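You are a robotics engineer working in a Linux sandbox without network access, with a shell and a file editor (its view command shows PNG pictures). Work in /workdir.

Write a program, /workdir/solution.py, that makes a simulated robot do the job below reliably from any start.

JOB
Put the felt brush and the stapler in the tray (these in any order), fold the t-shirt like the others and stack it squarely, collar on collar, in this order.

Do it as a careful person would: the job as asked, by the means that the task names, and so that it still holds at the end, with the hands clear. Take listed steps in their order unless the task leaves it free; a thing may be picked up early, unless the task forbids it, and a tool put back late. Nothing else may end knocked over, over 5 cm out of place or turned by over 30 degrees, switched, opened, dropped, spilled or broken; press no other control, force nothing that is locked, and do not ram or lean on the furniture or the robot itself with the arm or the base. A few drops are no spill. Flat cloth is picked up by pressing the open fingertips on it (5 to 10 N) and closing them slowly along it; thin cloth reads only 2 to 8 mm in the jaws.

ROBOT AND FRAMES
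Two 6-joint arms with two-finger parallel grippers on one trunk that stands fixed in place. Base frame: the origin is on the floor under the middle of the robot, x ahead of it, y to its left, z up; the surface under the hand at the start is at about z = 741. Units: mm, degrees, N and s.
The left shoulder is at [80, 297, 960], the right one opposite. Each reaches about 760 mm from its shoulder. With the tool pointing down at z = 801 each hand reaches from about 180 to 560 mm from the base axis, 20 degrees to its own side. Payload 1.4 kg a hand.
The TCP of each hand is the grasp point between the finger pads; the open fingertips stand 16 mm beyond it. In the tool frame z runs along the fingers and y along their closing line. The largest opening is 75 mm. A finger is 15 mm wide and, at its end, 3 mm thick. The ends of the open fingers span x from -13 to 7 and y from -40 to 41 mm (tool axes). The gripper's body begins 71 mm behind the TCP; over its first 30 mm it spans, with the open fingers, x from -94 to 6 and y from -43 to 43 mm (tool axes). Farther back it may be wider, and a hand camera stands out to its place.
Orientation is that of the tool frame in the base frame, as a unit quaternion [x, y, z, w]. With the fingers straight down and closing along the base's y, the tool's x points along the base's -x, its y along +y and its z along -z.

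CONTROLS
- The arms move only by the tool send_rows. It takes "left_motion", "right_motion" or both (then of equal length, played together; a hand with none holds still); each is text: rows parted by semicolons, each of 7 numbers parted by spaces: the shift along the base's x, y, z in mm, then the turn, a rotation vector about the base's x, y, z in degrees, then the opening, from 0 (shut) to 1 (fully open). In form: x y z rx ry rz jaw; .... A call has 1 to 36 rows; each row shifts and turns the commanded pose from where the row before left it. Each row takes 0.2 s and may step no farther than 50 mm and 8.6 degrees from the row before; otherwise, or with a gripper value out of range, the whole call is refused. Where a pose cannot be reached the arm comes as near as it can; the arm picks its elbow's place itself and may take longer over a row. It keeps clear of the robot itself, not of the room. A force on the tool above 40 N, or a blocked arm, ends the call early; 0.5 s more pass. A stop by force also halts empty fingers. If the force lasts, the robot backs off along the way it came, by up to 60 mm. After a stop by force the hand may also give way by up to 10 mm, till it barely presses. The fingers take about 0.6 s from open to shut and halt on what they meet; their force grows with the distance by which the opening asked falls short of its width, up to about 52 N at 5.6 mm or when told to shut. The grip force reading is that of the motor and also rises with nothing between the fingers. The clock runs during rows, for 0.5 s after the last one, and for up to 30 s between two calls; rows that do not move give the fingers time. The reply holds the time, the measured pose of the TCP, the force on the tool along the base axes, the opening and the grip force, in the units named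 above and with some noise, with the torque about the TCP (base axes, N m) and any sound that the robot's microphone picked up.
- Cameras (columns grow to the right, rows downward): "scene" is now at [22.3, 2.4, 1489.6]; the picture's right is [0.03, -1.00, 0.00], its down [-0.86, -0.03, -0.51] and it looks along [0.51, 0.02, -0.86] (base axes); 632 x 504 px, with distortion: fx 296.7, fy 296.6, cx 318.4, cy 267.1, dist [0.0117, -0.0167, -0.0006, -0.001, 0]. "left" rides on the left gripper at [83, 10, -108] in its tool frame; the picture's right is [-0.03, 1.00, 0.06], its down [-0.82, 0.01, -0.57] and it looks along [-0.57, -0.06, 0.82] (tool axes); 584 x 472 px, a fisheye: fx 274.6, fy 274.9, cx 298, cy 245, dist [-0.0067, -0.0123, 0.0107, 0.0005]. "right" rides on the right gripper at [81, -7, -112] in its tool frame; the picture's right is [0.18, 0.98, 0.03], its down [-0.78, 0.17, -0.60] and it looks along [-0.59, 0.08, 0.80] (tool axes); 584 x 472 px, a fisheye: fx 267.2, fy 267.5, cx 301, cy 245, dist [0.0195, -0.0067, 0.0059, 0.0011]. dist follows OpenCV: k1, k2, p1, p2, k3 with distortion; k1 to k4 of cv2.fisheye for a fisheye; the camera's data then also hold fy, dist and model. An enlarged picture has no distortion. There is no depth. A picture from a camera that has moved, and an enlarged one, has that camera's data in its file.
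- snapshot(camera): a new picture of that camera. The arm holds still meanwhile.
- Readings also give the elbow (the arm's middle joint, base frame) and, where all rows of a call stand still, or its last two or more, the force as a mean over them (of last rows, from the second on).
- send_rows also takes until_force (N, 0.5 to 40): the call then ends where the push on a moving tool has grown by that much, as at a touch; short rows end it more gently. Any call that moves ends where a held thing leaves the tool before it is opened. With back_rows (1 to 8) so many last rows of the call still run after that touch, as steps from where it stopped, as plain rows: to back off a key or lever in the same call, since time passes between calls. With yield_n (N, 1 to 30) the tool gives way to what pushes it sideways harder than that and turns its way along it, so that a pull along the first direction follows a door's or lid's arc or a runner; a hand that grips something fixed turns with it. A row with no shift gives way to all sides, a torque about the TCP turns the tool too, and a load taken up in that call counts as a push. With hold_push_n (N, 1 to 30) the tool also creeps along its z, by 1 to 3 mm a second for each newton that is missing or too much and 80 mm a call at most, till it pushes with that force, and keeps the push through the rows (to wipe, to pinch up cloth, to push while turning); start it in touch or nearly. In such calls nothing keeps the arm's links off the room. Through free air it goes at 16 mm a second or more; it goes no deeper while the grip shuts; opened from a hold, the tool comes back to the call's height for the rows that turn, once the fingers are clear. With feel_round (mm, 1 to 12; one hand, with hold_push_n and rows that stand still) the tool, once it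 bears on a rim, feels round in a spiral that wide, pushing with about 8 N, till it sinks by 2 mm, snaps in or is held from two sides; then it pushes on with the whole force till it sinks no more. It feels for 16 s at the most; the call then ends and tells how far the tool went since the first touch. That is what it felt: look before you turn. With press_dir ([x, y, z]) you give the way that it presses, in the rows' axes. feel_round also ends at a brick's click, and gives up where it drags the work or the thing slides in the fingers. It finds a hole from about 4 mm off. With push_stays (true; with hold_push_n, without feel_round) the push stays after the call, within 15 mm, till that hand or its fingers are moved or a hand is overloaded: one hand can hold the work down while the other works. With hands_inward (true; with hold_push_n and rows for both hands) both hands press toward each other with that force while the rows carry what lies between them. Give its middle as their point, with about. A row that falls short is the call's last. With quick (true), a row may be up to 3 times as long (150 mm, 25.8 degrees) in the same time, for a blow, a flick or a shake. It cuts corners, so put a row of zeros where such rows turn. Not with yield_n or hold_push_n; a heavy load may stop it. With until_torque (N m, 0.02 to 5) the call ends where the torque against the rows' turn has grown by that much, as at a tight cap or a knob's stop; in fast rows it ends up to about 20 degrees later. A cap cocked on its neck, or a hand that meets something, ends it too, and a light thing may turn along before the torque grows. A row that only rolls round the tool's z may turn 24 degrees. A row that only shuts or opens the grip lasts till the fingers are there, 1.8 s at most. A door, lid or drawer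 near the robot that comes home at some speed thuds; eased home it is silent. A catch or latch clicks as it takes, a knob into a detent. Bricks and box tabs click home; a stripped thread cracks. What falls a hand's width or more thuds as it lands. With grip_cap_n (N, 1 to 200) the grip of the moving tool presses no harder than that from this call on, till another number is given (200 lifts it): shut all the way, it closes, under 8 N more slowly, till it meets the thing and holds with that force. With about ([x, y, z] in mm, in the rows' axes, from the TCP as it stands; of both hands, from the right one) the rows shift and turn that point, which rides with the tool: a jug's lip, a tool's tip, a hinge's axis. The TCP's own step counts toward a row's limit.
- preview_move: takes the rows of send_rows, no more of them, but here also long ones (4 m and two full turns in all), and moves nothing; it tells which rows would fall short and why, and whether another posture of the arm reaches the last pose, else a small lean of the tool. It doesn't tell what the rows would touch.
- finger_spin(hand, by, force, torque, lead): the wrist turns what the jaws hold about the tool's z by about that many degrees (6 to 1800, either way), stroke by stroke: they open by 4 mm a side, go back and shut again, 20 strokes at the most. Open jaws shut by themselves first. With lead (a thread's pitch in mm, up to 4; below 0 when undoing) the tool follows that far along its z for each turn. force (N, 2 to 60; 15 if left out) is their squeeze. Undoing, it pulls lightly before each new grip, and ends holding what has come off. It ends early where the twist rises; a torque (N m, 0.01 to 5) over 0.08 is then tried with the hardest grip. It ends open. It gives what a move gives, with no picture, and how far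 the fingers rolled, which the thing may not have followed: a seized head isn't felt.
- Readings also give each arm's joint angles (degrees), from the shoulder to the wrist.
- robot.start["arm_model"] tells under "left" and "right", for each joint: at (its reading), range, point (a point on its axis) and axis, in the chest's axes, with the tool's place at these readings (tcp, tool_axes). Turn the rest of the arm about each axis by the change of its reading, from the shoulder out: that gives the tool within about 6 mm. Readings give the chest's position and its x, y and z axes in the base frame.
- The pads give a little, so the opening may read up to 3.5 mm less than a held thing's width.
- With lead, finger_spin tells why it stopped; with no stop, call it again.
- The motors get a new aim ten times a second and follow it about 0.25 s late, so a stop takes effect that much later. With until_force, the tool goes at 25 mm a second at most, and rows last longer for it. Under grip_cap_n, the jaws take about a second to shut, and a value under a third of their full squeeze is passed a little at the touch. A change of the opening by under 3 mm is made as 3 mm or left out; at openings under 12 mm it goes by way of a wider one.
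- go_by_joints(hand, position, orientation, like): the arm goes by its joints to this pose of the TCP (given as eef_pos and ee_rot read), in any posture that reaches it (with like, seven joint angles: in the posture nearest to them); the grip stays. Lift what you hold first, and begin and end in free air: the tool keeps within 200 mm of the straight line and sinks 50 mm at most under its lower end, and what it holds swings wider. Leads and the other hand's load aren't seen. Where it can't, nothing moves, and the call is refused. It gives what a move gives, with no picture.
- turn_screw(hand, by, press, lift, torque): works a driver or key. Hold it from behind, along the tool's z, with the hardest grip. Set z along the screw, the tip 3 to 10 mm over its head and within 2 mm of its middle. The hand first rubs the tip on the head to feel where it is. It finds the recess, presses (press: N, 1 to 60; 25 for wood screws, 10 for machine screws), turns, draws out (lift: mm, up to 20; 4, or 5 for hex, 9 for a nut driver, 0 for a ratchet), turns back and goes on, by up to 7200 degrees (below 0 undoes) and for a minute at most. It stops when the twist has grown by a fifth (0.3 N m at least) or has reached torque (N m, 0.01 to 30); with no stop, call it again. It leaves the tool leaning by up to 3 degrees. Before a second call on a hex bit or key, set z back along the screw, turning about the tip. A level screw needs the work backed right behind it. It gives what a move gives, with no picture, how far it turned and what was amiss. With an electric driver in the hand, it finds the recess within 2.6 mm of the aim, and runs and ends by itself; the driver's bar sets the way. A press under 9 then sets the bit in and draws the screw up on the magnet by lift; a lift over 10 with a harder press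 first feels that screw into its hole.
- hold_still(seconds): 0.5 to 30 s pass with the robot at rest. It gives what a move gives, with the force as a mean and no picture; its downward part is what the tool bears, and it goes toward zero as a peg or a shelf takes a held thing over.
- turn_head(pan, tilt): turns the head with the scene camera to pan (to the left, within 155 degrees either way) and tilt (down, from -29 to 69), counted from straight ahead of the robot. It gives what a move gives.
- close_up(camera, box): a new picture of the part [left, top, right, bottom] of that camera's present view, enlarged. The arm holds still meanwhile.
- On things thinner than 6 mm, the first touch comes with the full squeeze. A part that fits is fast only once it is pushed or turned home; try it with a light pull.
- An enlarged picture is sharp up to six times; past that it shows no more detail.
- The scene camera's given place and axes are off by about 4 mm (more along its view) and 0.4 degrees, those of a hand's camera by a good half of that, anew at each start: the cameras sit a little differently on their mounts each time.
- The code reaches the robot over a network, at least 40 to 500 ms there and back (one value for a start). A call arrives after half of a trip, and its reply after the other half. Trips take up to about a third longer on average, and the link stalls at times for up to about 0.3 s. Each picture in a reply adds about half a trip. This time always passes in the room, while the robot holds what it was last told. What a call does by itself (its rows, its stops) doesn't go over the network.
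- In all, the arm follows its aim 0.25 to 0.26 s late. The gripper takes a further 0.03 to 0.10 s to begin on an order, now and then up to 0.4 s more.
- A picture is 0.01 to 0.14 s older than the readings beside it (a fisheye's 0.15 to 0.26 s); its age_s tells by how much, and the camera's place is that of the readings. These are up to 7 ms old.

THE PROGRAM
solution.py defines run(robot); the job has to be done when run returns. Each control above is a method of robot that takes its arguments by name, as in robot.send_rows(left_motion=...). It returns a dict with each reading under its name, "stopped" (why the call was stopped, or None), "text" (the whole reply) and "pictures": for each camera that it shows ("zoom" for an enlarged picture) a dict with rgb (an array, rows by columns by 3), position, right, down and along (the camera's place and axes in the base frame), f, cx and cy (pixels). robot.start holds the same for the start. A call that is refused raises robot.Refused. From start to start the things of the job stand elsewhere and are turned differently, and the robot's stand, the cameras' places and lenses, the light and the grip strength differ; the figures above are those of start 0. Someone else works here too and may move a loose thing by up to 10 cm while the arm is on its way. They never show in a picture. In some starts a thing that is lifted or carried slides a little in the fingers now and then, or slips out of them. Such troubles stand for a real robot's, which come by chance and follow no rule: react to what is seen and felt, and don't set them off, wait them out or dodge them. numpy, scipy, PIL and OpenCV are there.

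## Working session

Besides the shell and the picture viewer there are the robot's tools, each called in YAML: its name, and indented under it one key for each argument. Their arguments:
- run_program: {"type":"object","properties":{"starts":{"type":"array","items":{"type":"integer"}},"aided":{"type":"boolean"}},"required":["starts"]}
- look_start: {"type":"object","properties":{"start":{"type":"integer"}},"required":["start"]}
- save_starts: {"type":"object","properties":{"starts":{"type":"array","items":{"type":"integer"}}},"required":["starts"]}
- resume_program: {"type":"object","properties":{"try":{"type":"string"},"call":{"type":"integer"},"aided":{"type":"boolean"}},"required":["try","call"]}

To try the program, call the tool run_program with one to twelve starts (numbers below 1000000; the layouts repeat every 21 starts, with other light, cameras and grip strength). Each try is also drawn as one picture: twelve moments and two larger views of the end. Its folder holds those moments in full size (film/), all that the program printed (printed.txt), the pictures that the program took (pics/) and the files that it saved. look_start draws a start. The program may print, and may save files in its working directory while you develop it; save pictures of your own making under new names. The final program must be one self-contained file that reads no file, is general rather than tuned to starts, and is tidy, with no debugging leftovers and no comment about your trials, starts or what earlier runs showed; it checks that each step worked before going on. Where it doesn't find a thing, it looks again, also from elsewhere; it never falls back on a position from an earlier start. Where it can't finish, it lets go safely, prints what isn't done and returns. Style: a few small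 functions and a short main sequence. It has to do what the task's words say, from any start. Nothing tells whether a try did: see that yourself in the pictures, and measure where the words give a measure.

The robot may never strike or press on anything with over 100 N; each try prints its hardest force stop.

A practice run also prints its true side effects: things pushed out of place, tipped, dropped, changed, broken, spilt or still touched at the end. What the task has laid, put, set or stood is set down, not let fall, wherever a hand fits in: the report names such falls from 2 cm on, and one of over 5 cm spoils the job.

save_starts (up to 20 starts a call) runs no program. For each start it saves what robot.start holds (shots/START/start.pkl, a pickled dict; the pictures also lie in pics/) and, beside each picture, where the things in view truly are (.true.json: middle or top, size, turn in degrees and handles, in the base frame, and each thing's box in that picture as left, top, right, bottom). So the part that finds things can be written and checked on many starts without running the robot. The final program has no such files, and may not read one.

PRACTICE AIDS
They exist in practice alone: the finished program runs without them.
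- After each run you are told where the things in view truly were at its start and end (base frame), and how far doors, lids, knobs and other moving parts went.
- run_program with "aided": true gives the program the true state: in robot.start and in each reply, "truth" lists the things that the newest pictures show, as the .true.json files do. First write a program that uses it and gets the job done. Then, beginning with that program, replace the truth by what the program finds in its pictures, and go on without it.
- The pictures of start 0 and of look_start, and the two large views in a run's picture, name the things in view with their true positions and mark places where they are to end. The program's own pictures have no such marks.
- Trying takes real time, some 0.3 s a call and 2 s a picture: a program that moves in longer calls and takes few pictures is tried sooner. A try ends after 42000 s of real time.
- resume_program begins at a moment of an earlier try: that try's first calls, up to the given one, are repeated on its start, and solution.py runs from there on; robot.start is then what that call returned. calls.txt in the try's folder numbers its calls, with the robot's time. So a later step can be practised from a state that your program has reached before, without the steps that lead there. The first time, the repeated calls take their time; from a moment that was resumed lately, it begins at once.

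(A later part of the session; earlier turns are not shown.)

View /workdir/tmp/a.png

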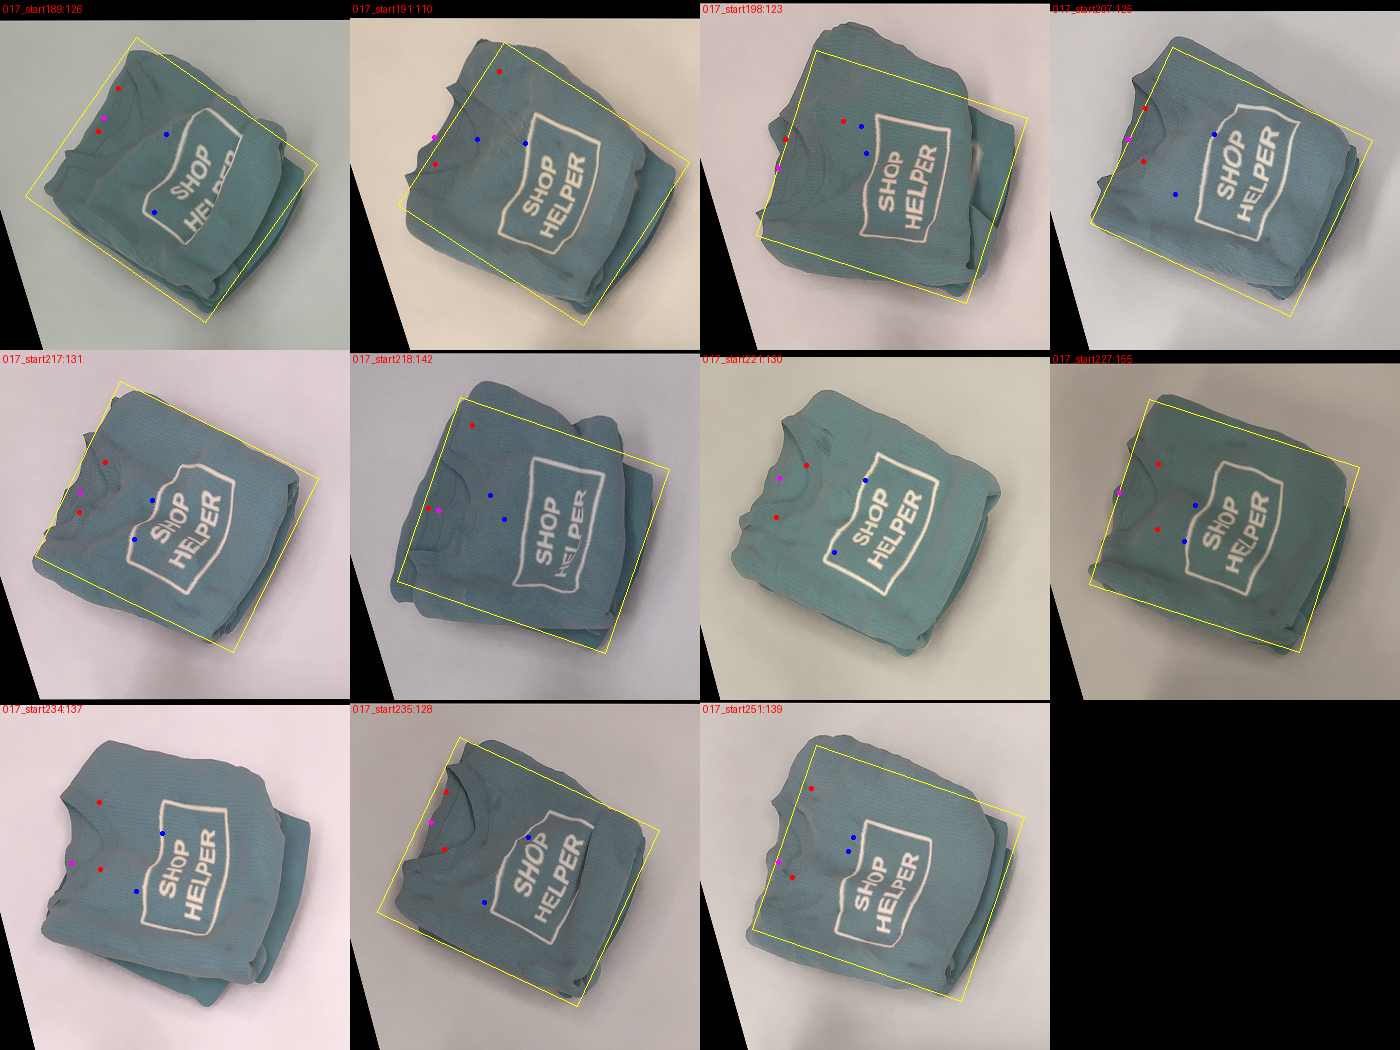

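View /workdir/tmp/b.png

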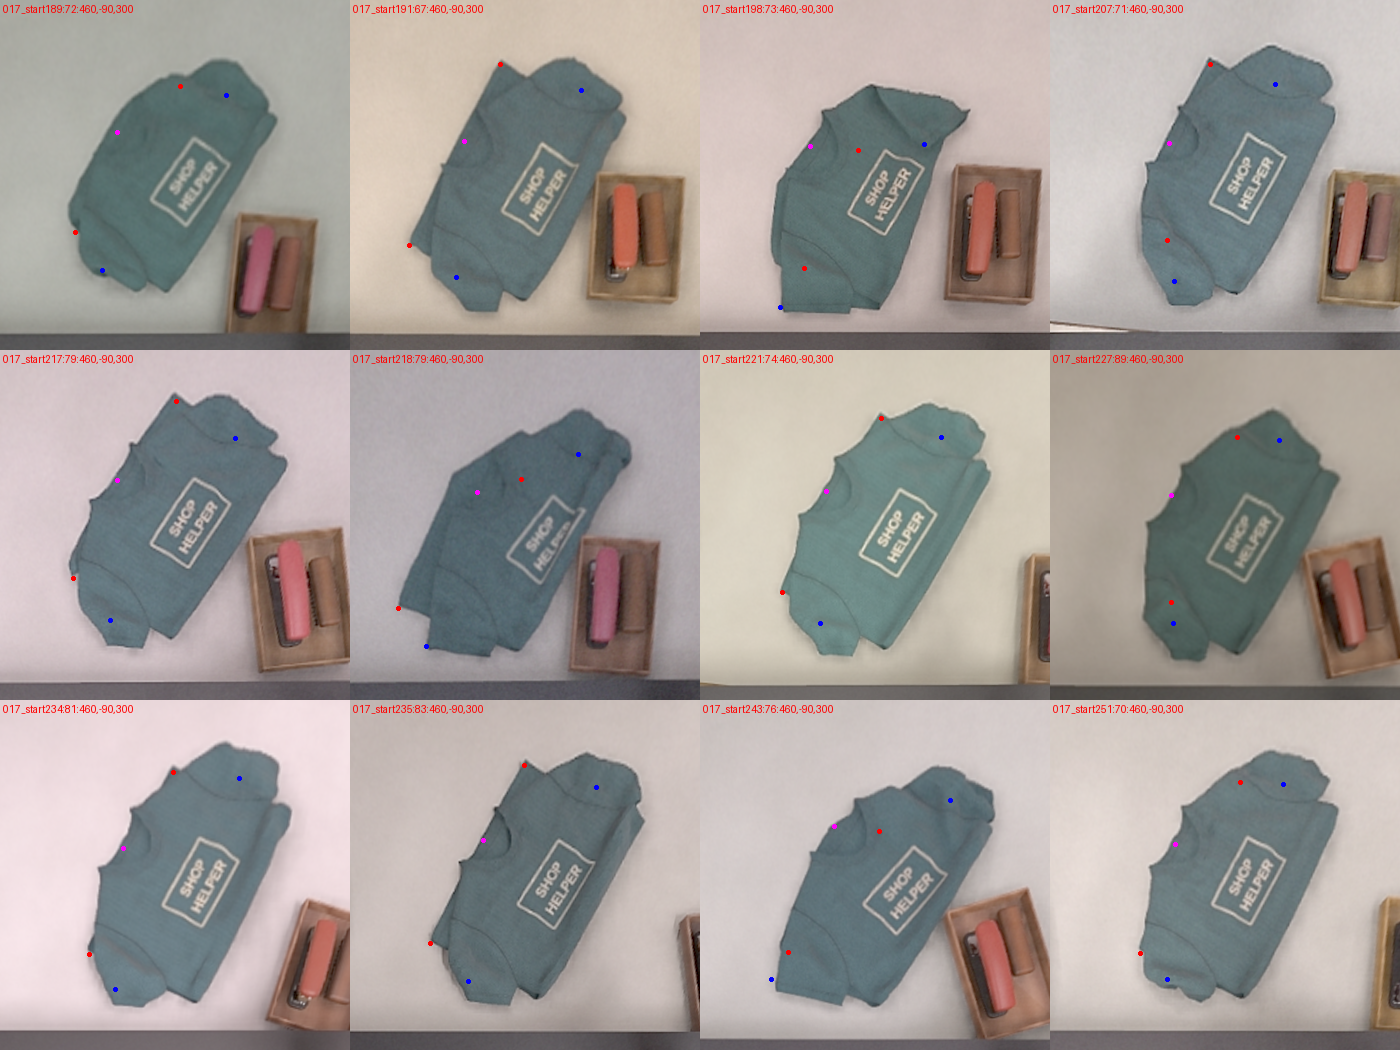

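```bash
cd /workdir && for s in 198 218 243 191 221; do echo == $s; sed -n '/> fold_in_half/,/< find_half/p' runs/017_start$s/log.txt | sed -n '1p;/< pinch/,$p' | grep -v "snaps\|close\|< pinch\|find_print\|> find_half\|< fold_in" | sed 's/ r[0-9]* send_//; s/cpu.*//' | cut -c1-250; done
```

```text
== 198
> fold_in_half (([360 -287 -3.0], 220.1, 141.7, 763.7, None), [219 98.0 2.6])
  #67 t150.2 | l n35 [260 -88.8 756] R(-29,-7,5) F[-4 10  2] w3.2 | r n35 [549 -243 758] R(-28,4,2) F[ 0  1 -1] w2.4 
  #68 t151.4 | l n1 [261 -90.8 756] R(-29,-7,5) F[-1  0  0] w21.1 | r n1 [548 -243 757] R(-28,4,2) F[-10  -1   1] w21.4 
  #69 t152.8 | r n3 [543 -243 816] R(-28,3,2) F[-4  0 -2] w21.4 
  #70 t156.7 | r n16 [171 -563 949] R(-60,1,0) F[ 0  0 -1] w45.4 
  #71 t158.3 | l n3 [262 -92.8 818] R(-28,-6,5) F[-5  9  0] w21.1 
  #72 t163.9 | l n24 [169 557 944] R(60,0,-0) F[-2 -5 -2] w45.2 
= find_half ([436 -106 60.3], <435x755>, [-82.3 165]) 
> fetch_pile (([436 -106 60.3], <435x755>, [-82.3 165]))
= find_pile [396 508 17.5] 
> slide (<435x755>)
> push ([270 0.1])
  #76 t175.3 | l n16 [352 646 759] R(109,-16,-0) F[-1  0  2] w75.0 
> feel_table (733.7)
  #77 t176.8 | l n3 [352 645 751] R(109,-16,-0) F[-1 -2  1] w75.0 
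  #78 t178.1 | l n3 [352 646 744] R(109,-16,-0) F[3 6 1] w75.0 
  #79 t179.5 | l n3 [352 646 743] R(109,-16,-0) F[ 0 -1  2] w75.0 
  #80 t180.6 | l n2 [350 643 751] R(109,-17,0) F[ 5  8 -2] w75.0 
< feel_table 739.8 
  #81 t184.6 | l n16 [407 453 748] R(127,-15,-1) F[2 4 0] w75.0 
  #82 t185.8 | l n2 [388 471 753] R(127,-15,0) F[ 1  2 -2] w75.0 
  #83 t190.9 | l n22 [172 561 948] R(60,-1,-1) F[ 0  1 -1] w44.9 
< push None 
= find_pile [473 372 35.6] 
> push ([180 0.4])
  #85 t195.5 | l n15 [582 505 759] R(41,20,-1) F[8 4 0] w75.0 
> feel_table (733.7)
  #86 t196.8 | l n3 [581 505 751] R(41,19,-1) F[0 1 0] w75.0 
  #87 t198.2 | l n3 [581 506 743] R(41,19,-1) F[-3  0  0] w75.0 
  #88 t199.6 | l n3 [581 507 735] R(41,19,-1) F[-10  -4   4] w75.0 
  #89 t201.0 | l n3 [581 505 735] R(41,19,-1) F[0 0 4] w75.0 
  #90 t202.1 | l n2 [578 504 740] R(41,18,-1) F[ 9  3 -2] w75.0 
< feel_table 731.6 
  #91 t205.7 | l n14 [438 457 741] R(72,-15,-0) F[ 7  5 -2] w75.0 
  #92 t206.8 | l n2 [449 481 753] R(72,-15,-0) F[-6 -5  1] w75.0 
  #93 t210.5 | l n15 [170 560 944] R(60,-0,-0) F[2 3 2] w44.9 
< push None 
= find_pile [442 319 72.2] 
< slide 70.0 
< fetch_pile None 
> fold_onto_pile (([436 -106 60.3], <435x755>, [-82.3 165]), [442 319 72.2])
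> pinch (738.7, {r:([316 -106], R(60,27,0)), l:([397 35.7], R(60,-12,0))}, (48, 60, 72, 75), {r:2.5, l:5.0})
  #95 t217.1 | l n26 [399 34.2 773] R(60,-12,-0) F[0 1 2] w48.0 | r n26 [320 -107 774] R(60,27,-0) F[0 0 3] w48.4 
  #96 t218.4 | l n3 [397 36.5 739] R(60,-12,-0) F[-1  1  2] w48.0 | r n3 [317 -104 744] R(60,27,-0) F[-2 -3  8] w48.4 
  #97 t219.8 | l n3 [397 35.9 738] R(60,-12,-0) F[-2  1  6] w48.0 | r n3 [317 -104 743] R(60,28,-0) F[-3 -3 10] w48.4 
  #98 t225.5 | l n1 [400 30.1 737] R(60,-14,-1) F[-3  3  8] w3.6 | r n1 [324 -97.4 743] R(60,29,-1) F[-2 -2 11] w4.2 
  #99 t226.7 | l n2 [394 35.2 753] R(60,-13,0) F[ 2 -1 -2] w3.6 | r n2 [315 -104 770] R(61,27,0) F[ 2  2 -4] w4.1 
  #100 t228.0 | l n1 [395 37.1 753] R(60,-12,0) F[ 2  1 -1] w48.2 
  #101 t229.3 | l n3 [400 34.9 742] R(61,-12,-0) F[0 1 2] w60.1 
  #102 t230.7 | l n3 [400 34.2 739] R(61,-12,-1) F[-2  1  4] w60.1 
  #103 t232.1 | l n3 [400 33.9 738] R(61,-12,-0) F[-2  2  7] w60.1 
  #104 t234.4 | l n1 [403 26.5 737] R(61,-14,-2) F[0 0 8] w6.3 
  #105 t235.5 | l n2 [398 33.4 752] R(61,-12,-0) F[ 2 -1 -2] w6.2 
  #106 t242.8 | l n32 [385 400 1146] R(61,13,-41) F[-1 -2 -1] w6.2 | r n32 [337 250 1148] R(60,69,-17) F[-4 -7 -5] w4.1 
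   HANG [[365.0, 507.0, 1005.0], [443.0, 374.0, 831.0]]
   HANG [[367.0, 506.0, 1004.0], [435.0, 375.0, 829.0]]
   HANG [[367.0, 506.0, 1004.0], [436.0, 375.0, 829.0]]
  #114 t250.8 r1890 hold_ 
  #115 t256.4 | l n24 [377 411 805] R(72,-11,-21) F[1 0 2] w6.2 | r n24 [325 263 817] R(70,35,-21) F[-1 -2  1] w4.1 
  #116 t259.1 r2184 hold_ 
  #117 t260.1 | l n1 [376 411 805] R(72,-11,-21) F[1 0 0] w21.1 | r n1 [325 261 815] R(70,34,-21) F[3 8 0] w21.0 
  #118 t261.4 | r n3 [315 248 867] R(71,33,-21) F[ -4 -12  -3] w21.0 
  #119 t267.8 | r n28 [169 -562 947] R(-60,1,-0) F[2 0 0] w44.9 
  #120 t269.2 | l n3 [370 419 865] R(72,-11,-21) F[ 3  2 -2] w21.1 
  #121 t272.2 | l n11 [171 562 947] R(60,0,-0) F[2 2 0] w45.1 
< fold_onto_pile None 
> return_pile ()
= find_pile [447 328 75.7] 
> slide (<435x755>)
> push ([0.0 -0.2])
  #124 t281.8 | l n32 [375 183 757] R(-111,-16,0) F[0 0 1] w75.0 
> feel_table (733.7)
  #125 t283.1 | l n3 [374 184 750] R(-111,-16,-0) F[-2  3  2] w75.0 
  #126 t284.4 | l n3 [375 185 742] R(-111,-16,-0) F[ 3 -3 -1] w75.0 
  #127 t285.8 | l n3 [375 184 734] R(-111,-16,0) F[-1  0  3] w75.0 
  #128 t287.1 | l n3 [375 184 734] R(-111,-16,0) F[-2  1  6] w75.0 
  #129 t288.4 | l n2 [372 186 746] R(-111,-16,-1) F[0 0 0] w75.0 
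< feel_table 731.4 
  #130 t291.2 | l n10 [393 298 740] R(-126,-15,1) F[ 0 -2  0] w75.0 
  #131 t292.3 | l n2 [376 278 747] R(-126,-16,1) F[-1  1  1] w75.0 
  #132 t300.1 | l n35 [171 561 945] R(60,-0,-0) F[-1 -1 -1] w44.9 
< push None 
= find_pile [479 394 48.8] 
> push ([90.0 -0.2])
  #134 t306.0 | l n22 [560 278 756] R(-47,2,2) F[-12   2   2] w75.0 
> feel_table (733.7)
  #135 t307.3 | l n3 [561 278 750] R(-47,2,2) F[ 7  0 -1] w75.0 
  #136 t308.7 | l n3 [562 279 743] R(-47,2,2) F[0 2 0] w75.0 
  #137 t310.0 | l n3 [561 279 736] R(-47,2,2) F[0 0 2] w75.0 
  #138 t311.4 | l n3 [561 279 736] R(-47,2,2) F[-3  1  4] w75.0 
  #139 t312.5 | l n2 [557 279 741] R(-47,1,1) F[ 1  0 -1] w75.0 
< feel_table 734.0 
  #140 t316.2 | l n14 [422 397 745] R(-77,-14,1) F[2 0 2] w75.0 
  #141 t317.3 | l n2 [428 371 755] R(-77,-15,0) F[ 4  0 -1] w75.0 
  #142 t323.5 | l n27 [171 561 948] R(60,-1,0) F[1 0 0] w44.9 
< push None 
= find_pile [412 508 14.8] 
< slide 165.1 
< return_pile None 
== 218
> fold_in_half (([317 -236 -4.2], 219.2, 130.8, 764.1, None), [212 153 -4.3])
  #72 t162.4 | l n36 [291 -1.0 796] R(-28,0,0) F[0 0 0] w3.3 | r n36 [582 -157 797] R(-27,11,10) F[-13  -1   0] w3.0 
  #73 t163.9 | l n4 [258 -67.4 757] R(-29,-11,8) F[-4  8  1] w3.3 | r n4 [548 -223 758] R(-28,4,3) F[-11  -1   1] w3.0 
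  #74 t169.7 | l n1 [257 -66.1 754] R(-29,-11,8) F[ 0 -1 -1] w21.1 | r n1 [549 -225 759] R(-27,4,3) F[-2  1 -1] w20.7 
  #75 t171.1 | r n3 [547 -225 817] R(-27,4,3) F[-2  0 -1] w20.7 
  #76 t175.3 | r n17 [171 -562 949] R(-60,1,-0) F[0 1 0] w44.8 
  #77 t176.9 | l n3 [257 -69.7 817] R(-29,-9,6) F[ 5 -8  0] w21.1 
  #78 t182.3 | l n23 [167 558 947] R(60,1,-0) F[-1 -2 -1] w45.1 
= find_half ([439 -120 58.4], <435x755>, [-63.0 175]) 
> fetch_pile (([439 -120 58.4], <435x755>, [-63.0 175]))
= find_pile [354 562 -4.3] 
> slide (<435x755>)
> push ([270 0.3])
  #82 t192.4 | l n12 [340 707 755] R(90,1,-1) F[-5 -8  1] w75.1 
> feel_table (734.1)
  #83 t193.8 | l n3 [340 708 747] R(90,1,-1) F[-1 -2  0] w75.1 
  #84 t195.1 | l n3 [341 708 740] R(90,1,-1) F[-6 -8  1] w75.1 
  #85 t196.5 | l n3 [341 708 736] R(90,1,-1) F[1 2 3] w75.1 
  #86 t197.9 | l n3 [340 708 736] R(90,1,-1) F[-2 -3  4] w75.1 
  #87 t199.1 | l n2 [339 704 739] R(90,0,-0) F[ 0  2 -1] w75.1 
< feel_table 735.2 
  #88 t204.9 | l n25 [324 460 749] R(147,-15,-1) F[0 4 1] w75.1 
  #89 t206.1 | l n2 [299 470 754] R(146,-15,-0) F[ 2  0 -2] w75.1 
  #90 t211.5 | l n23 [172 562 948] R(60,0,-0) F[-1 -1  0] w45.1 
< push None 
= find_pile [427 430 56.9] 
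> push ([270 0.0])
  #92 t217.4 | l n22 [313 516 757] R(146,-16,-0) F[-1 -1 -1] w75.1 
> feel_table (734.1)
  #93 t218.8 | l n3 [313 517 750] R(146,-16,-0) F[0 0 0] w75.1 
  #94 t220.2 | l n3 [312 515 742] R(146,-16,0) F[ 0 -1  1] w75.1 
  #95 t221.5 | l n3 [313 516 733] R(147,-16,0) F[0 0 3] w75.1 
  #96 t222.9 | l n3 [312 516 733] R(147,-16,0) F[-2  0  6] w75.1 
  #97 t224.1 | l n2 [312 514 746] R(147,-16,0) F[ 0  2 -3] w75.1 
< feel_table 730.1 
  #98 t226.6 | l n8 [386 473 740] R(147,-15,-1) F[0 3 1] w75.1 
  #99 t227.8 | l n2 [363 485 745] R(147,-15,-1) F[ 0  1 -1] w75.1 
  #100 t233.4 | l n24 [171 560 946] R(60,-1,0) F[ 0  0 -1] w45.1 
< push None 
= find_pile [470 401 55.4] 
> push ([180 0.1])
  #102 t237.7 | l n14 [554 544 762] R(57,18,-1) F[-2  0  0] w75.1 
> feel_table (734.1)
  #103 t239.0 | l n3 [552 544 753] R(57,18,-1) F[2 0 0] w75.1 
  #104 t240.4 | l n3 [552 544 744] R(57,18,-1) F[-5 -2  1] w75.1 
  #105 t241.8 | l n3 [553 544 739] R(57,18,-1) F[-1  0  1] w75.1 
  #106 t243.2 | l n3 [553 544 733] R(57,18,-1) F[-6 -2  4] w75.1 
  #107 t244.6 | l n3 [553 544 733] R(57,18,-1) F[-4 -2  4] w75.1 
  #108 t245.8 | l n2 [549 542 735] R(57,17,-0) F[ 4  2 -1] w75.1 
< feel_table 730.6 
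  #109 t249.0 | l n12 [474 446 748] R(67,-13,-2) F[6 2 0] w75.1 
  #110 t250.2 | l n2 [475 465 750] R(67,-14,-2) F[-4 -2  0] w75.1 
  #111 t253.8 | l n14 [172 563 945] R(60,1,-1) F[ 0  0 -1] w45.1 
< push None 
= find_pile [442 319 68.7] 
< slide 68.5 
< fetch_pile None 
> fold_onto_pile (([439 -120 58.4], <435x755>, [-63.0 175]), [442 319 68.7])
> pinch (739.1, {r:([329 -101], R(58,27,0)), l:([405 22.4], R(58,-12,0))}, (48, 60, 72, 75), {r:2.5, l:5.0})
  #113 t260.4 | l n26 [407 21.6 775] R(58,-12,-0) F[-1  0  1] w48.1 | r n26 [331 -101 773] R(58,27,-0) F[-2 -1  2] w47.7 
  #114 t261.8 | l n3 [404 22.2 739] R(59,-12,-0) F[-1  0  1] w48.1 | r n3 [332 -98.3 747] R(58,28,-0) F[-2 -2 11] w47.7 
  #115 t263.2 | l n3 [405 21.6 737] R(59,-12,-0) F[ 2 -1  3] w48.1 | r n3 [332 -98.5 747] R(58,28,-0) F[-3 -2 10] w47.7 
  #116 t264.5 | l n3 [404 20.3 737] R(59,-13,-0) F[-4  4  7] w48.1 | r n3 [332 -98.5 747] R(58,28,-0) F[-2 -3 11] w47.7 
  #117 t266.9 | l n1 [406 14.6 736] R(59,-14,-1) F[-2  1  8] w4.4 | r n1 [338 -93.5 747] R(58,29,-0) F[-3 -2 10] w5.2 
  #118 t268.1 | l n2 [401 19.7 752] R(59,-13,0) F[ 0 -1 -2] w4.4 | r n2 [332 -99.0 773] R(58,28,0) F[ 0  0 -2] w5.2 
  #119 t269.4 | l n1 [401 21.6 752] R(58,-13,0) F[0 1 0] w47.4 
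  #120 t271.0 | l n4 [409 22.9 743] R(59,-11,-1) F[0 0 1] w60.3 
  #121 t272.4 | l n3 [408 22.1 737] R(59,-11,-1) F[-6  3  4] w60.3 
  #122 t273.7 | l n3 [409 21.1 737] R(59,-12,-1) F[-2  2  6] w60.3 
  #123 t279.5 | l n1 [412 14.7 735] R(59,-13,-2) F[-3  2 10] w6.7 
  #124 t280.6 | l n2 [407 21.1 746] R(59,-12,-0) F[ 2 -2 -2] w6.7 
  #125 t288.2 | l n33 [386 392 1144] R(56,16,-41) F[3 1 4] w6.7 | r n33 [335 261 1149] R(58,70,-14) F[-2 -4 -4] w5.2 
   HANG [[373.0, 521.0, 970.0], [435.0, 382.0, 820.0]]
   HANG [[369.0, 522.0, 970.0], [428.0, 384.0, 819.0]]
   HANG [[369.0, 522.0, 970.0], [427.0, 384.0, 819.0]]
  #133 t296.3 r2371 hold_ 
  #134 t302.0 | l n24 [376 398 808] R(68,-11,-21) F[ 3  3 -1] w6.7 | r n24 [322 276 822] R(65,39,-20) F[0 1 1] w5.2 
  #135 t304.8 r2639 hold_ 
  #136 t306.0 | l n1 [376 398 807] R(68,-11,-21) F[ 0 -1  0] w21.5 | r n1 [321 270 813] R(65,38,-20) F[-2 -3  0] w21.1 
  #137 t307.4 | r n3 [313 258 866] R(66,37,-21) F[ 3 11  0] w21.1 
  #138 t313.9 | r n28 [169 -560 947] R(-60,0,-0) F[ 1  0 -1] w45.1 
  #139 t315.2 | l n3 [370 405 868] R(69,-11,-21) F[-1 -2  0] w21.5 
  #140 t318.4 | l n12 [171 562 947] R(60,1,0) F[ 0 -2 -1] w45.5 
< fold_onto_pile None 
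> return_pile ()
= find_pile [443 329 73.6] 
> slide (<435x755>)
> push ([90.0 -0.4])
  #143 t325.5 | l n19 [559 237 758] R(-26,4,1) F[ 6 -2  0] w75.1 
> feel_table (734.1)
  #144 t326.9 | l n3 [559 235 751] R(-27,4,1) F[-6  1  1] w75.1 
  #145 t328.3 | l n3 [559 236 742] R(-27,4,1) F[-1  0  1] w75.1 
  #146 t329.6 | l n3 [559 236 735] R(-26,4,1) F[-5  1  2] w75.1 
  #147 t331.0 | l n3 [559 236 735] R(-27,4,1) F[-3  1  3] w75.1 
  #148 t332.1 | l n2 [554 237 741] R(-27,3,1) F[0 1 0] w75.1 
< feel_table 733.9 
  #149 t336.8 | l n19 [350 301 744] R(-83,-14,0) F[ 3 -1 -1] w75.1 
  #150 t338.0 | l n2 [355 276 754] R(-83,-15,0) F[-1  2  0] w75.1 
  #151 t344.4 | l n28 [169 560 943] R(60,-0,0) F[ 1 -1 -1] w45.1 
< push None 
= find_pile [377 415 7.9] 
> push ([90.0 0.0])
  #153 t351.7 | l n29 [385 274 760] R(-87,-16,0) F[0 0 2] w75.1 
> feel_table (734.1)
  #154 t353.0 | l n3 [384 275 753] R(-87,-16,-0) F[-5  2  3] w75.1 
  #155 t354.5 | l n3 [385 274 744] R(-87,-16,0) F[0 0 1] w75.1 
  #156 t355.8 | l n3 [385 274 736] R(-87,-16,0) F[-2  0  2] w75.1 
  #157 t357.2 | l n3 [385 274 736] R(-87,-16,0) F[-2  1  4] w75.1 
  #158 t358.4 | l n2 [382 275 749] R(-87,-16,-0) F[ 0  0 -2] w75.1 
< feel_table 733.1 
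  #159 t362.4 | l n16 [382 449 749] R(-88,-15,1) F[ 1 -4  5] w75.1 
  #160 t363.5 | l n2 [376 427 748] R(-87,-16,-0) F[ 2  0 -1] w75.1 
  #161 t370.1 | l n29 [171 560 946] R(60,-0,0) F[ 0 -2 -1] w45.1 
< push None 
= find_pile [380 561 1.9] 
< slide 249.4 
< return_pile None 
== 243
> fold_in_half (([309 -291 16.6], 225.3, 140.8, 772.3, None), [174 109 2.6])
  #69 t159.0 | l n36 [268 -65.0 780] R(-29,-2,2) F[-4  8  0] w3.2 | r n36 [575 -225 778] R(-27,9,7) F[10  1  0] w1.9 
  #70 t160.3 | l n2 [252 -96.2 765] R(-29,-8,6) F[-3  8  1] w3.2 | r n2 [559 -258 766] R(-28,4,3) F[2 0 0] w1.9 
  #71 t161.4 | l n1 [251 -96.6 765] R(-29,-8,6) F[ 6 -9 -1] w21.2 | r n1 [557 -259 764] R(-28,4,3) F[3 0 0] w20.7 
  #72 t162.8 | r n3 [558 -261 826] R(-28,5,3) F[-9  0  0] w20.7 
  #73 t166.8 | r n16 [168 -560 948] R(-60,0,0) F[-1  2 -1] w44.9 
  #74 t168.3 | l n3 [252 -98.9 827] R(-28,-5,4) F[  4 -10   0] w21.2 
  #75 t173.8 | l n24 [171 560 947] R(60,0,-0) F[1 1 0] w45.2 
= find_half ([439 -127 48.8], <435x755>, [-86.7 160]) 
> fetch_pile (([439 -127 48.8], <435x755>, [-86.7 160]))
= find_pile [366 551 -3.8] 
> slide (<435x755>)
> push ([270 0.3])
  #79 t184.9 | l n13 [350 695 765] R(90,1,-1) F[-7 -9  0] w75.0 
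> feel_table (742.3)
  #80 t186.3 | l n3 [350 695 758] R(90,1,-1) F[-1 -1  0] w75.0 
  #81 t187.6 | l n3 [350 696 751] R(90,1,-1) F[-1  0  1] w75.0 
  #82 t189.0 | l n3 [350 696 751] R(90,1,-1) F[0 1 4] w75.0 
  #83 t190.2 | l n2 [348 691 754] R(90,0,-1) F[-1 -1 -1] w75.0 
< feel_table 749.8 
  #84 t196.1 | l n25 [340 449 766] R(147,-16,-1) F[ 2  5 -1] w75.0 
  #85 t197.2 | l n2 [313 462 771] R(147,-15,-0) F[ 2  1 -2] w75.0 
  #86 t202.6 | l n23 [172 559 947] R(60,0,0) F[ 0 -1 -1] w45.1 
< push None 
= find_pile [411 456 118] 
> push ([180 -0.4])
  #88 t207.5 | l n17 [369 622 769] R(113,-16,-1) F[-2 -2  3] w75.0 
> feel_table (742.3)
  #89 t208.9 | l n3 [369 623 769] R(113,-16,-1) F[-1 -3  4] w75.0 
  #90 t210.3 | l n2 [366 620 776] R(113,-16,0) F[-5 -8  0] w75.0 
< feel_table 765.6 
  #91 t211.4 | l n2 [356 646 789] R(113,-16,-0) F[ -6 -10   1] w75.0 
  #92 t215.6 | l n17 [169 563 942] R(60,-0,0) F[1 3 1] w45.1 
< push None 
= find_pile [411 456 123] 
> push ([180 -0.4])
  #94 t220.7 | l n18 [355 618 770] R(118,-15,-0) F[-1 -2  2] w75.0 
> feel_table (742.3)
  #95 t222.1 | l n3 [355 618 768] R(118,-15,-0) F[-1 -2  1] w75.0 
  #96 t223.4 | l n3 [355 618 768] R(118,-15,-0) F[-2 -1  4] w75.0 
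  #97 t224.6 | l n2 [354 613 773] R(118,-16,1) F[ 0  1 -2] w75.0 
< feel_table 764.9 
  #98 t225.8 | l n2 [341 641 786] R(118,-16,-0) F[-3 -6  0] w75.0 
  #99 t229.9 | l n17 [169 559 945] R(60,-0,1) F[1 1 0] w45.1 
< push None 
= find_pile [411 456 118] 
> push ([180 -0.4])
  #101 t234.8 | l n17 [370 624 769] R(112,-16,-1) F[3 6 1] w75.0 
> feel_table (742.3)
  #102 t236.2 | l n3 [370 625 769] R(113,-15,-0) F[-2 -2  2] w75.0 
  #103 t237.4 | l n2 [367 621 775] R(113,-16,1) F[ 1  1 -1] w75.0 
< feel_table 765.8 
  #104 t238.8 | l n2 [358 650 791] R(113,-16,-0) F[ -6 -10   1] w75.0 
  #105 t242.9 | l n17 [166 560 944] R(60,-1,0) F[2 2 1] w45.1 
< push None 
= find_pile [411 456 123] 
> push ([180 -0.4])
  #107 t248.0 | l n18 [357 619 768] R(117,-15,0) F[-4 -4  4] w75.0 
> feel_table (742.3)
  #108 t249.4 | l n3 [357 620 768] R(117,-15,-0) F[-1 -1  3] w75.0 
  #109 t250.6 | l n2 [355 615 772] R(118,-16,1) F[-1 -1 -3] w75.0 
< feel_table 765.1 
  #110 t251.8 | l n2 [342 642 789] R(118,-16,-0) F[-3 -7  0] w75.0 
  #111 t256.1 | l n17 [170 560 942] R(60,-0,0) F[-3 -4 -2] w45.1 
< push None 
= find_pile [411 456 123] 
> push ([180 -0.4])
  #113 t261.2 | l n18 [355 620 769] R(118,-15,-0) F[-2 -4  3] w75.0 
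> feel_table (742.3)
  #114 t262.6 | l n3 [355 620 768] R(118,-15,-0) F[-3 -4  4] w75.0 
  #115 t263.8 | l n2 [353 615 775] R(118,-16,1) F[ 1  1 -2] w75.0 
< feel_table 765.3 
  #116 t264.9 | l n2 [341 643 791] R(118,-16,-1) F[-1 -3  0] w75.0 
  #117 t269.1 | l n17 [168 561 941] R(60,-0,1) F[1 2 0] w45.1 
< push None 
= find_pile [411 456 123] 
> push ([180 -0.4])
  #119 t274.2 | l n18 [356 618 770] R(117,-16,-0) F[ 0 -2  2] w75.0 
> feel_table (742.3)
  #120 t275.6 | l n3 [356 618 768] R(117,-16,-0) F[-2 -1  3] w75.0 
  #121 t276.7 | l n2 [354 613 776] R(117,-16,1) F[ 0  0 -3] w75.0 
< feel_table 765.3 
  #122 t277.9 | l n2 [342 642 792] R(118,-16,-0) F[1 1 1] w75.0 
  #123 t282.1 | l n17 [170 560 941] R(60,-0,0) F[1 2 0] w45.1 
< push None 
= find_pile [411 456 118] 
> push ([180 -0.4])
  #125 t287.0 | l n17 [371 622 769] R(113,-15,0) F[ 4  5 -1] w75.0 
> feel_table (742.3)
  #126 t288.4 | l n3 [371 621 768] R(113,-15,-0) F[1 4 3] w75.0 
  #127 t289.5 | l n2 [369 618 776] R(113,-16,1) F[-2 -2 -1] w75.0 
< feel_table 765.7 
  #128 t290.7 | l n2 [357 645 790] R(113,-16,-0) F[-4 -7  0] w75.0 
  #129 t294.9 | l n17 [170 560 943] R(60,-0,0) F[2 2 1] w45.1 
< push None 
= find_pile [411 456 123] 
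> push ([180 -0.4])
  #131 t300.0 | l n18 [355 619 768] R(118,-15,0) F[0 0 1] w75.0 
> feel_table (742.3)
  #132 t301.3 | l n3 [355 620 768] R(118,-15,-0) F[1 5 3] w75.0 
  #133 t302.5 | l n2 [353 616 776] R(118,-16,1) F[ 1  4 -1] w75.0 
< feel_table 765.0 
  #134 t303.7 | l n2 [340 644 791] R(118,-16,-0) F[-3 -6  0] w75.0 
  #135 t307.8 | l n17 [169 559 942] R(60,-0,0) F[0 1 1] w45.1 
< push None 
= find_pile [411 456 123] 
> push ([180 -0.4])
  #137 t312.9 | l n18 [355 618 769] R(118,-15,-0) F[0 0 2] w75.0 
> feel_table (742.3)
  #138 t314.3 | l n3 [356 618 768] R(118,-15,-1) F[-2 -2  2] w75.0 
  #139 t315.7 | l n3 [356 619 768] R(118,-15,-1) F[0 0 5] w75.0 
  #140 t316.9 | l n2 [355 614 773] R(118,-16,1) F[-4 -6  0] w75.0 
< feel_table 764.8 
  #141 t318.0 | l n2 [341 641 786] R(118,-16,-0) F[-5 -9  1] w75.0 
  #142 t322.2 | l n17 [169 560 942] R(60,-0,0) F[1 2 0] w45.1 
< push None 
= find_pile [411 456 123] 
< slide 74333.3 
Traceback (most recent call last):
  File "solution.py", line 960, in run
    try: _run(Proxy(robot))
         ~~~~^^^^^^^^^^^^^^
  File "solution.py", line 889, in stage
    _whole(robot)
    ~~~~~~^^^^^^^
  File "solution.py", line 882, in run
    fold_and_stack(arms, scene)
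    ~~~~~~~~~~~~~~^^^^^^^^^^^^^
  File "solution.py", line 870, in fold_and_stack
    fetch_pile(arms, scene, pile, half)
    ~~~~~~~~~~^^^^^^^^^^^^^^^^^^^^^^^^^
  File "solution.py", line 950, in g
    r = f(*a, **k)
  File "solution.py", line 847, in fetch_pile
    raise Stuck("the pile could not be brought into the reach of both hands")
<run_path>.Stuck: the pile could not be brought into the reach of both hands

== 191
> fold_in_half (([349 -270 -3.0], 202.2, 144.7, 778.8, None), [218 132 0.2])
  #61 t125.6 | l n35 [264 -82.3 772] R(-29,-8,6) F[-6 10  1] w3.2 | r n35 [548 -232 776] R(-28,3,3) F[1 0 0] w2.8 
  #62 t126.7 | l n1 [264 -83.6 773] R(-29,-8,6) F[-1  1  0] w21.2 | r n1 [545 -233 773] R(-28,3,2) F[1 1 0] w20.8 
  #63 t127.9 | r n3 [544 -234 836] R(-28,3,2) F[-8  0 -2] w20.8 
  #64 t131.8 | r n16 [174 -561 948] R(-60,1,-0) F[-2  2 -1] w44.8 
  #65 t133.0 | l n3 [263 -83.7 834] R(-28,-5,4) F[ 4 -6 -1] w21.2 
  #66 t138.3 | l n23 [168 561 946] R(60,0,-0) F[ 0 -2 -1] w45.2 
= find_half ([433 -111 58.8], <435x755>, [-79.4 167]) 
> fetch_pile (([433 -111 58.8], <435x755>, [-79.4 167]))
= find_pile [335 464 6.4] 
> slide (<435x755>)
> push ([270 0.3])
  #70 t149.0 | l n14 [296 606 774] R(101,-16,-0) F[2 4 0] w75.0 
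> feel_table (748.8)
  #71 t150.2 | l n3 [296 605 765] R(101,-16,-0) F[ 2  5 -1] w75.0 
  #72 t151.5 | l n3 [296 605 758] R(101,-16,-0) F[0 0 0] w75.0 
  #73 t152.7 | l n3 [296 605 754] R(101,-16,-0) F[-3 -3  2] w75.0 
  #74 t153.9 | l n3 [296 606 754] R(101,-16,-0) F[-1  0  5] w75.0 
  #75 t155.0 | l n2 [294 602 760] R(101,-17,0) F[ 1  1 -3] w75.0 
< feel_table 751.2 
  #76 t160.0 | l n22 [307 381 759] R(149,-16,-1) F[0 0 3] w75.0 
  #77 t161.2 | l n2 [284 395 769] R(150,-12,6) F[ 1  0 -2] w75.0 
  #78 t166.6 | l n24 [172 563 944] R(60,0,0) F[-1 -2  0] w45.0 
< push None 
= find_pile [414 339 55.2] 
< slide 261.3 
< fetch_pile None 
> fold_onto_pile (([433 -111 58.8], <435x755>, [-79.4 167]), [414 339 55.2])
> pinch (753.8, {r:([314 -106], R(59,27,0)), l:([398 31.5], R(59,-12,0))}, (48, 60, 72, 75), {r:2.5, l:5.0})
  #80 t172.8 | l n26 [399 30.7 790] R(59,-12,-0) F[0 0 1] w48.0 | r n26 [313 -106 786] R(59,27,-0) F[1 0 3] w47.8 
  #81 t174.0 | l n3 [399 30.0 755] R(59,-12,-0) F[-3  3  1] w48.0 | r n3 [317 -103 760] R(59,28,-0) F[-4 -2  9] w47.8 
  #82 t175.3 | l n3 [398 30.0 753] R(59,-12,-0) F[-1  2  4] w48.0 | r n3 [317 -103 760] R(59,28,-0) F[-2 -1  9] w47.8 
  #83 t177.5 | l n1 [399 24.7 752] R(59,-14,-1) F[-3  2  8] w4.2 | r n1 [323 -98.3 760] R(59,30,-0) F[-4 -2 10] w4.0 
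  #84 t178.5 | l n2 [394 28.4 770] R(59,-13,0) F[ 3 -2 -2] w4.2 | r n2 [314 -104 787] R(59,27,0) F[ 2  2 -3] w4.0 
  #85 t180.1 | l n1 [394 31.7 769] R(59,-12,1) F[ 0  0 -1] w47.8 
  #86 t181.4 | l n3 [400 29.0 759] R(59,-12,-1) F[-4  2  2] w59.8 
  #87 t182.6 | l n3 [401 29.4 754] R(59,-12,-1) F[ 0 -1  2] w59.8 
  #88 t183.8 | l n3 [401 28.9 753] R(59,-12,-1) F[0 0 6] w59.8 
  #89 t185.9 | l n1 [405 20.4 751] R(59,-14,-2) F[-2  1  8] w6.5 
  #90 t187.1 | l n2 [398 29.1 765] R(59,-13,-0) F[ 2 -2 -3] w6.5 
  #91 t194.7 | l n34 [385 431 1161] R(37,32,-34) F[-3 -5 -5] w6.5 | r n34 [294 303 1163] R(49,79,1) F[-2 -8 -5] w3.8 
   HANG [[400.0, 550.0, 974.0], [413.0, 462.0, 846.0]]
   HANG [[412.0, 546.0, 974.0], [426.0, 458.0, 846.0]]
   HANG [[408.0, 548.0, 974.0], [420.0, 460.0, 846.0]]
  #99 t201.3 r1422 hold_ 
  #100 t206.8 | l n24 [378 446 822] R(54,-10,-21) F[3 3 0] w6.5 | r n24 [284 319 831] R(49,48,-13) F[ -2 -10   1] w3.8 
  #101 t209.4 r1718 hold_ 
  #102 t210.4 | l n1 [377 446 821] R(54,-10,-21) F[-1 -1  0] w21.5 | r n1 [284 319 831] R(49,48,-13) F[0 1 1] w20.8 
  #103 t211.3 | r n2 [281 313 840] R(49,46,-14) F[ 2  5 -2] w21.0 right hand : row 1 (row 1: the arm is stretched; short by 17.0 mm and 2.0 degrees)
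  #104 t212.1 | r n1 [269 302 872] R(50,45,-14) F[1 0 0] w20.8 
  #105 t213.5 | r n29 [270 302 873] R(49,45,-14) F[ 0  1 -2] w44.8 right hand : row 1 (row 1: the arm is stretched; short by 10.0 mm and 2.0 degrees)
  #106 t219.7 | r n28 [169 -554 958] R(-60,2,-0) F[ 0  1 -1] w44.8 
  #107 t220.9 | l n3 [372 453 881] R(54,-11,-21) F[-1 -2 -2] w21.5 
  #108 t223.6 | l n9 [170 561 950] R(60,0,0) F[1 1 0] w45.5 
< fold_onto_pile None 
> return_pile ()
= find_pile [421 351 64.8] 
> slide (<435x755>)
> push ([90.0 -0.3])
  #111 t230.4 | l n21 [514 241 771] R(-39,-7,1) F[-10   3   0] w75.0 
> feel_table (748.8)
  #112 t231.7 | l n3 [513 241 761] R(-39,-7,1) F[-8  1  0] w75.0 
  #113 t232.9 | l n3 [514 240 756] R(-39,-7,1) F[-4  2  0] w75.0 
  #114 t234.1 | l n3 [515 240 751] R(-39,-6,1) F[-2  0  2] w75.0 
  #115 t235.4 | l n3 [515 240 750] R(-39,-6,1) F[ 1 -1  3] w75.0 
  #116 t236.4 | l n2 [509 241 754] R(-39,-8,0) F[-1  0 -1] w75.0 
< feel_table 748.8 
  #117 t240.2 | l n16 [336 351 761] R(-86,-14,1) F[ 0 -2  0] w75.0 
  #118 t241.4 | l n2 [335 324 769] R(-86,-15,0) F[-4  1  1] w75.0 
  #119 t247.6 | l n28 [171 560 948] R(60,-0,0) F[-1  0 -1] w45.0 
< push None 
= find_pile [368 463 5.4] 
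> push ([180 0.4])
  #121 t252.0 | l n15 [523 495 768] R(1,5,2) F[-11  -4   1] w75.0 
> feel_table (748.8)
  #122 t253.2 | l n3 [523 496 761] R(1,5,2) F[-5 -2  2] w75.0 
  #123 t254.4 | l n3 [524 496 755] R(1,6,2) F[1 0 1] w75.0 
  #124 t255.6 | l n3 [523 496 750] R(1,5,2) F[-2  0  3] w75.0 
  #125 t256.9 | l n3 [523 496 750] R(1,6,2) F[-2 -1  4] w75.0 
  #126 t257.9 | l n2 [519 494 753] R(1,4,2) F[-5 -2 -1] w75.0 
< feel_table 748.0 
  #127 t259.9 | l n7 [472 519 758] R(9,2,0) F[ 5  1 -1] w75.0 
  #128 t261.0 | l n2 [493 523 767] R(9,2,1) F[-10  -4   0] w75.0 
  #129 t264.5 | l n14 [171 562 942] R(60,-0,0) F[-1 -2 -2] w45.0 
< push None 
= find_pile [358 466 8.4] 
< slide 262.8 
< return_pile None 
== 221
> fold_in_half (([294 -425 -3.2], 212.2, 150.0, 761.5, None), [216 -13.9 -4.8])
  #67 t164.8 | l n36 [290 -48.6 795] R(-29,2,-1) F[ 4 -3  0] w3.0 | r n36 [580 -201 790] R(-27,10,8) F[4 0 1] w4.3 
  #68 t166.6 | l n4 [256 -115 756] R(-28,-4,3) F[-1  5  0] w3.0 | r n4 [547 -267 750] R(-28,4,3) F[-2  1  1] w4.3 
  #69 t172.7 | l n1 [252 -109 752] R(-28,-6,4) F[1 0 0] w21.1 | r n1 [547 -269 749] R(-28,4,2) F[-2  0 -1] w21.4 
  #70 t174.3 | r n3 [550 -271 812] R(-28,4,2) F[ 0  0 -2] w21.4 
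  #71 t178.4 | r n16 [171 -560 950] R(-60,1,-0) F[-2  2  0] w45.2 
  #72 t180.2 | l n3 [252 -111 815] R(-28,-5,3) F[ 5 -8 -1] w21.1 
  #73 t186.2 | l n25 [169 559 946] R(60,1,-0) F[-1 -2 -1] w44.9 
= find_half ([447 -133 57.5], <435x755>, [-90.9 155]) 
> fetch_pile (([447 -133 57.5], <435x755>, [-90.9 155]))
= find_pile [403 370 -22.1] 
> slide (<435x755>)
> push ([270 0.4])
  #77 t198.4 | l n14 [427 516 757] R(73,-16,-0) F[2 2 1] w74.9 
> feel_table (731.5)
  #78 t199.9 | l n3 [427 515 749] R(73,-16,-0) F[-1 -1  1] w74.9 
  #79 t201.4 | l n3 [427 516 741] R(73,-16,-0) F[3 3 0] w74.9 
  #80 t203.0 | l n3 [427 515 736] R(73,-16,-0) F[0 2 2] w74.9 
  #81 t204.6 | l n3 [427 515 735] R(73,-17,-0) F[1 2 4] w74.9 
  #82 t205.9 | l n2 [424 513 742] R(73,-17,0) F[-3 -2 -1] w74.9 
< feel_table 732.1 
  #83 t210.8 | l n19 [327 331 742] R(126,-15,-0) F[ 1  3 -2] w74.9 
  #84 t212.2 | l n2 [310 354 749] R(125,-15,0) F[ 0  0 -2] w74.9 
  #85 t217.9 | l n23 [172 560 946] R(60,-0,-0) F[-1 -1 -1] w44.9 
< push None 
= find_pile [414 252 29.1] 
> push ([0.0 0.4])
  #87 t227.2 | l n36 [306 144 835] R(-146,-16,0) F[0 1 1] w74.9 
  #88 t228.6 | l n2 [306 141 759] R(-146,-16,0) F[-1  1  2] w74.9 
> feel_table (731.5)
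  #89 t230.1 | l n3 [306 142 750] R(-146,-16,0) F[0 0 0] w74.9 
  #90 t231.7 | l n3 [306 143 742] R(-146,-16,0) F[-1  1  2] w74.9 
  #91 t233.3 | l n3 [306 143 739] R(-146,-16,-0) F[-2  1  5] w74.9 
  #92 t234.9 | l n3 [306 143 739] R(-146,-16,-0) F[-3  0  6] w74.9 
  #93 t236.2 | l n2 [305 145 755] R(-146,-16,-0) F[ 0 -2 -2] w74.9 
< feel_table 736.3 
  #94 t239.2 | l n10 [426 170 745] R(-121,-15,0) F[-4  0  2] w74.9 
  #95 t240.6 | l n2 [406 149 747] R(-120,-15,-0) F[-1  0 -1] w74.9 
  #96 t248.5 | l n35 [173 559 951] R(60,-0,0) F[0 0 1] w44.9 
< push None 
= find_pile [470 290 52.6] 
> push ([180 0.2])
  #98 t253.3 | l n14 [550 437 753] R(55,3,-3) F[-10  -3   2] w74.9 
> feel_table (731.5)
  #99 t254.9 | l n3 [551 437 746] R(55,3,-3) F[-5 -1  1] w74.9 
  #100 t256.4 | l n3 [552 437 739] R(55,3,-3) F[0 0 1] w74.9 
  #101 t258.0 | l n3 [551 437 736] R(55,3,-3) F[-2  0  3] w74.9 
  #102 t259.6 | l n3 [551 437 736] R(55,3,-3) F[3 2 4] w74.9 
  #103 t260.9 | l n2 [550 437 743] R(55,3,-3) F[-1 -1  0] w74.9 
< feel_table 733.7 
  #104 t263.6 | l n8 [494 387 740] R(64,-15,-0) F[ 8  4 -2] w74.9 
  #105 t265.0 | l n2 [507 409 751] R(64,-14,-2) F[-9 -4  2] w74.9 
  #106 t269.3 | l n16 [170 561 943] R(60,-0,-0) F[0 1 0] w44.9 
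< push None 
= find_pile [452 255 62.4] 
< slide 99.1 
< fetch_pile None 
> fold_onto_pile (([447 -133 57.5], <435x755>, [-90.9 155]), [452 255 62.4])
> pinch (736.5, {r:([323 -136], R(58,27,0)), l:([415 9.8], R(58,-12,0))}, (48, 60, 72, 75), {r:2.5, l:5.0})
  #108 t277.1 | l n28 [416 10.1 772] R(58,-12,-1) F[ 5 -3  0] w47.9 | r n28 [324 -136 771] R(57,27,-0) F[0 1 0] w48.2 
  #109 t278.7 | l n3 [415 8.3 742] R(57,-12,-0) F[0 1 3] w47.9 | r n3 [327 -134 741] R(58,28,-1) F[-3 -2  9] w48.2 
  #110 t280.3 | l n3 [416 7.5 741] R(57,-13,-0) F[-3  2  6] w47.9 | r n3 [328 -133 740] R(58,28,-1) F[-3  0  9] w48.2 
  #111 t282.9 | l n1 [421 0.5 741] R(57,-14,-2) F[-1  1  8] w5.9 | r n1 [335 -127 740] R(58,30,-1) F[-2 -1 11] w6.3 
  #112 t284.2 | l n2 [412 8.0 754] R(57,-14,0) F[ 2 -1 -1] w5.9 | r n2 [322 -135 767] R(58,28,0) F[-2  0 -1] w5.9 
  #113 t291.6 | l n32 [418 357 1142] R(50,14,-40) F[4 1 2] w5.6 | r n32 [337 205 1144] R(54,61,-13) F[ -3 -10  -8] w5.9 
   HANG [[434.0, 378.0, 879.0], [420.0, 295.0, 788.0]]
   HANG [[429.0, 380.0, 879.0], [415.0, 298.0, 788.0]]
   HANG [[429.0, 380.0, 879.0], [414.0, 298.0, 788.0]]
  #121 t301.9 r1827 hold_ 
  #122 t307.7 | l n24 [405 364 802] R(62,-11,-21) F[4 1 1] w5.6 | r n24 [327 216 815] R(62,28,-20) F[ 0 -1  2] w5.9 
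  #123 t310.7 r2187 hold_ 
  #124 t316.7 | l n1 [403 363 801] R(62,-12,-21) F[-1  0  0] w21.4 | r n1 [327 215 814] R(62,28,-20) F[0 0 0] w21.1 
  #125 t318.3 | r n3 [317 210 869] R(62,28,-20) F[-1 -4 -1] w21.1 
  #126 t324.4 | r n26 [169 -558 948] R(-60,0,-0) F[0 2 0] w44.9 
  #127 t326.1 | l n3 [399 371 863] R(62,-12,-21) F[ 0 -1 -2] w21.4 
  #128 t329.4 | l n12 [171 560 949] R(60,1,-0) F[ 0 -1 -1] w45.5 
< fold_onto_pile None 
> return_pile ()
= find_pile [451 251 64.3] 
> slide (<435x755>)
> push ([180 -0.3])
  #131 t336.6 | l n16 [557 388 752] R(58,2,-3) F[ 6  2 -2] w74.9 
> feel_table (731.5)
  #132 t338.1 | l n3 [556 390 745] R(58,2,-3) F[-8 -2  0] w74.9 
  #133 t339.7 | l n3 [557 390 736] R(58,2,-3) F[ 8  3 -2] w74.9 
  #134 t341.4 | l n3 [557 389 735] R(58,2,-3) F[-1 -1  3] w74.9 
  #135 t342.8 | l n2 [552 388 743] R(58,1,-2) F[ 5  0 -1] w74.9 
< feel_table 733.2 
  #136 t345.4 | l n8 [546 309 741] R(46,2,-1) F[-7  0  0] w74.9 
  #137 t347.0 | l n2 [562 325 751] R(45,2,-1) F[-6 -1  0] w74.9 
  #138 t351.3 | l n17 [169 561 943] R(60,-0,-0) F[-1 -2 -1] w44.9 
< push None 
= find_pile [436 225 54.2] 
> push ([90.0 -0.4])
  #140 t357.9 | l n22 [527 117 754] R(-43,4,2) F[11 -4 -2] w74.9 
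> feel_table (731.5)
  #141 t359.5 | l n3 [526 117 749] R(-43,4,2) F[1 0 2] w74.9 
  #142 t361.1 | l n3 [525 116 741] R(-43,4,2) F[-4  2  2] w74.9 
  #143 t362.6 | l n3 [525 116 736] R(-43,4,2) F[-5  3  1] w74.9 
  #144 t364.3 | l n3 [526 116 736] R(-43,4,2) F[ 1 -1  4] w74.9 
  #145 t365.6 | l n2 [523 116 743] R(-43,4,1) F[ 4 -2 -1] w74.9 
< feel_table 734.1 
  #146 t371.0 | l n22 [341 278 752] R(-113,-16,3) F[-1 -3  7] w74.9 
  #147 t372.5 | l n2 [319 260 753] R(-112,-16,0) F[-2  1  1] w74.9 
  #148 t380.1 | l n33 [170 558 944] R(60,0,0) F[-1 -4 -1] w44.9 
< push None 
= find_pile [404 383 -18.0] 
< slide 209.8 
< return_pile None 
```

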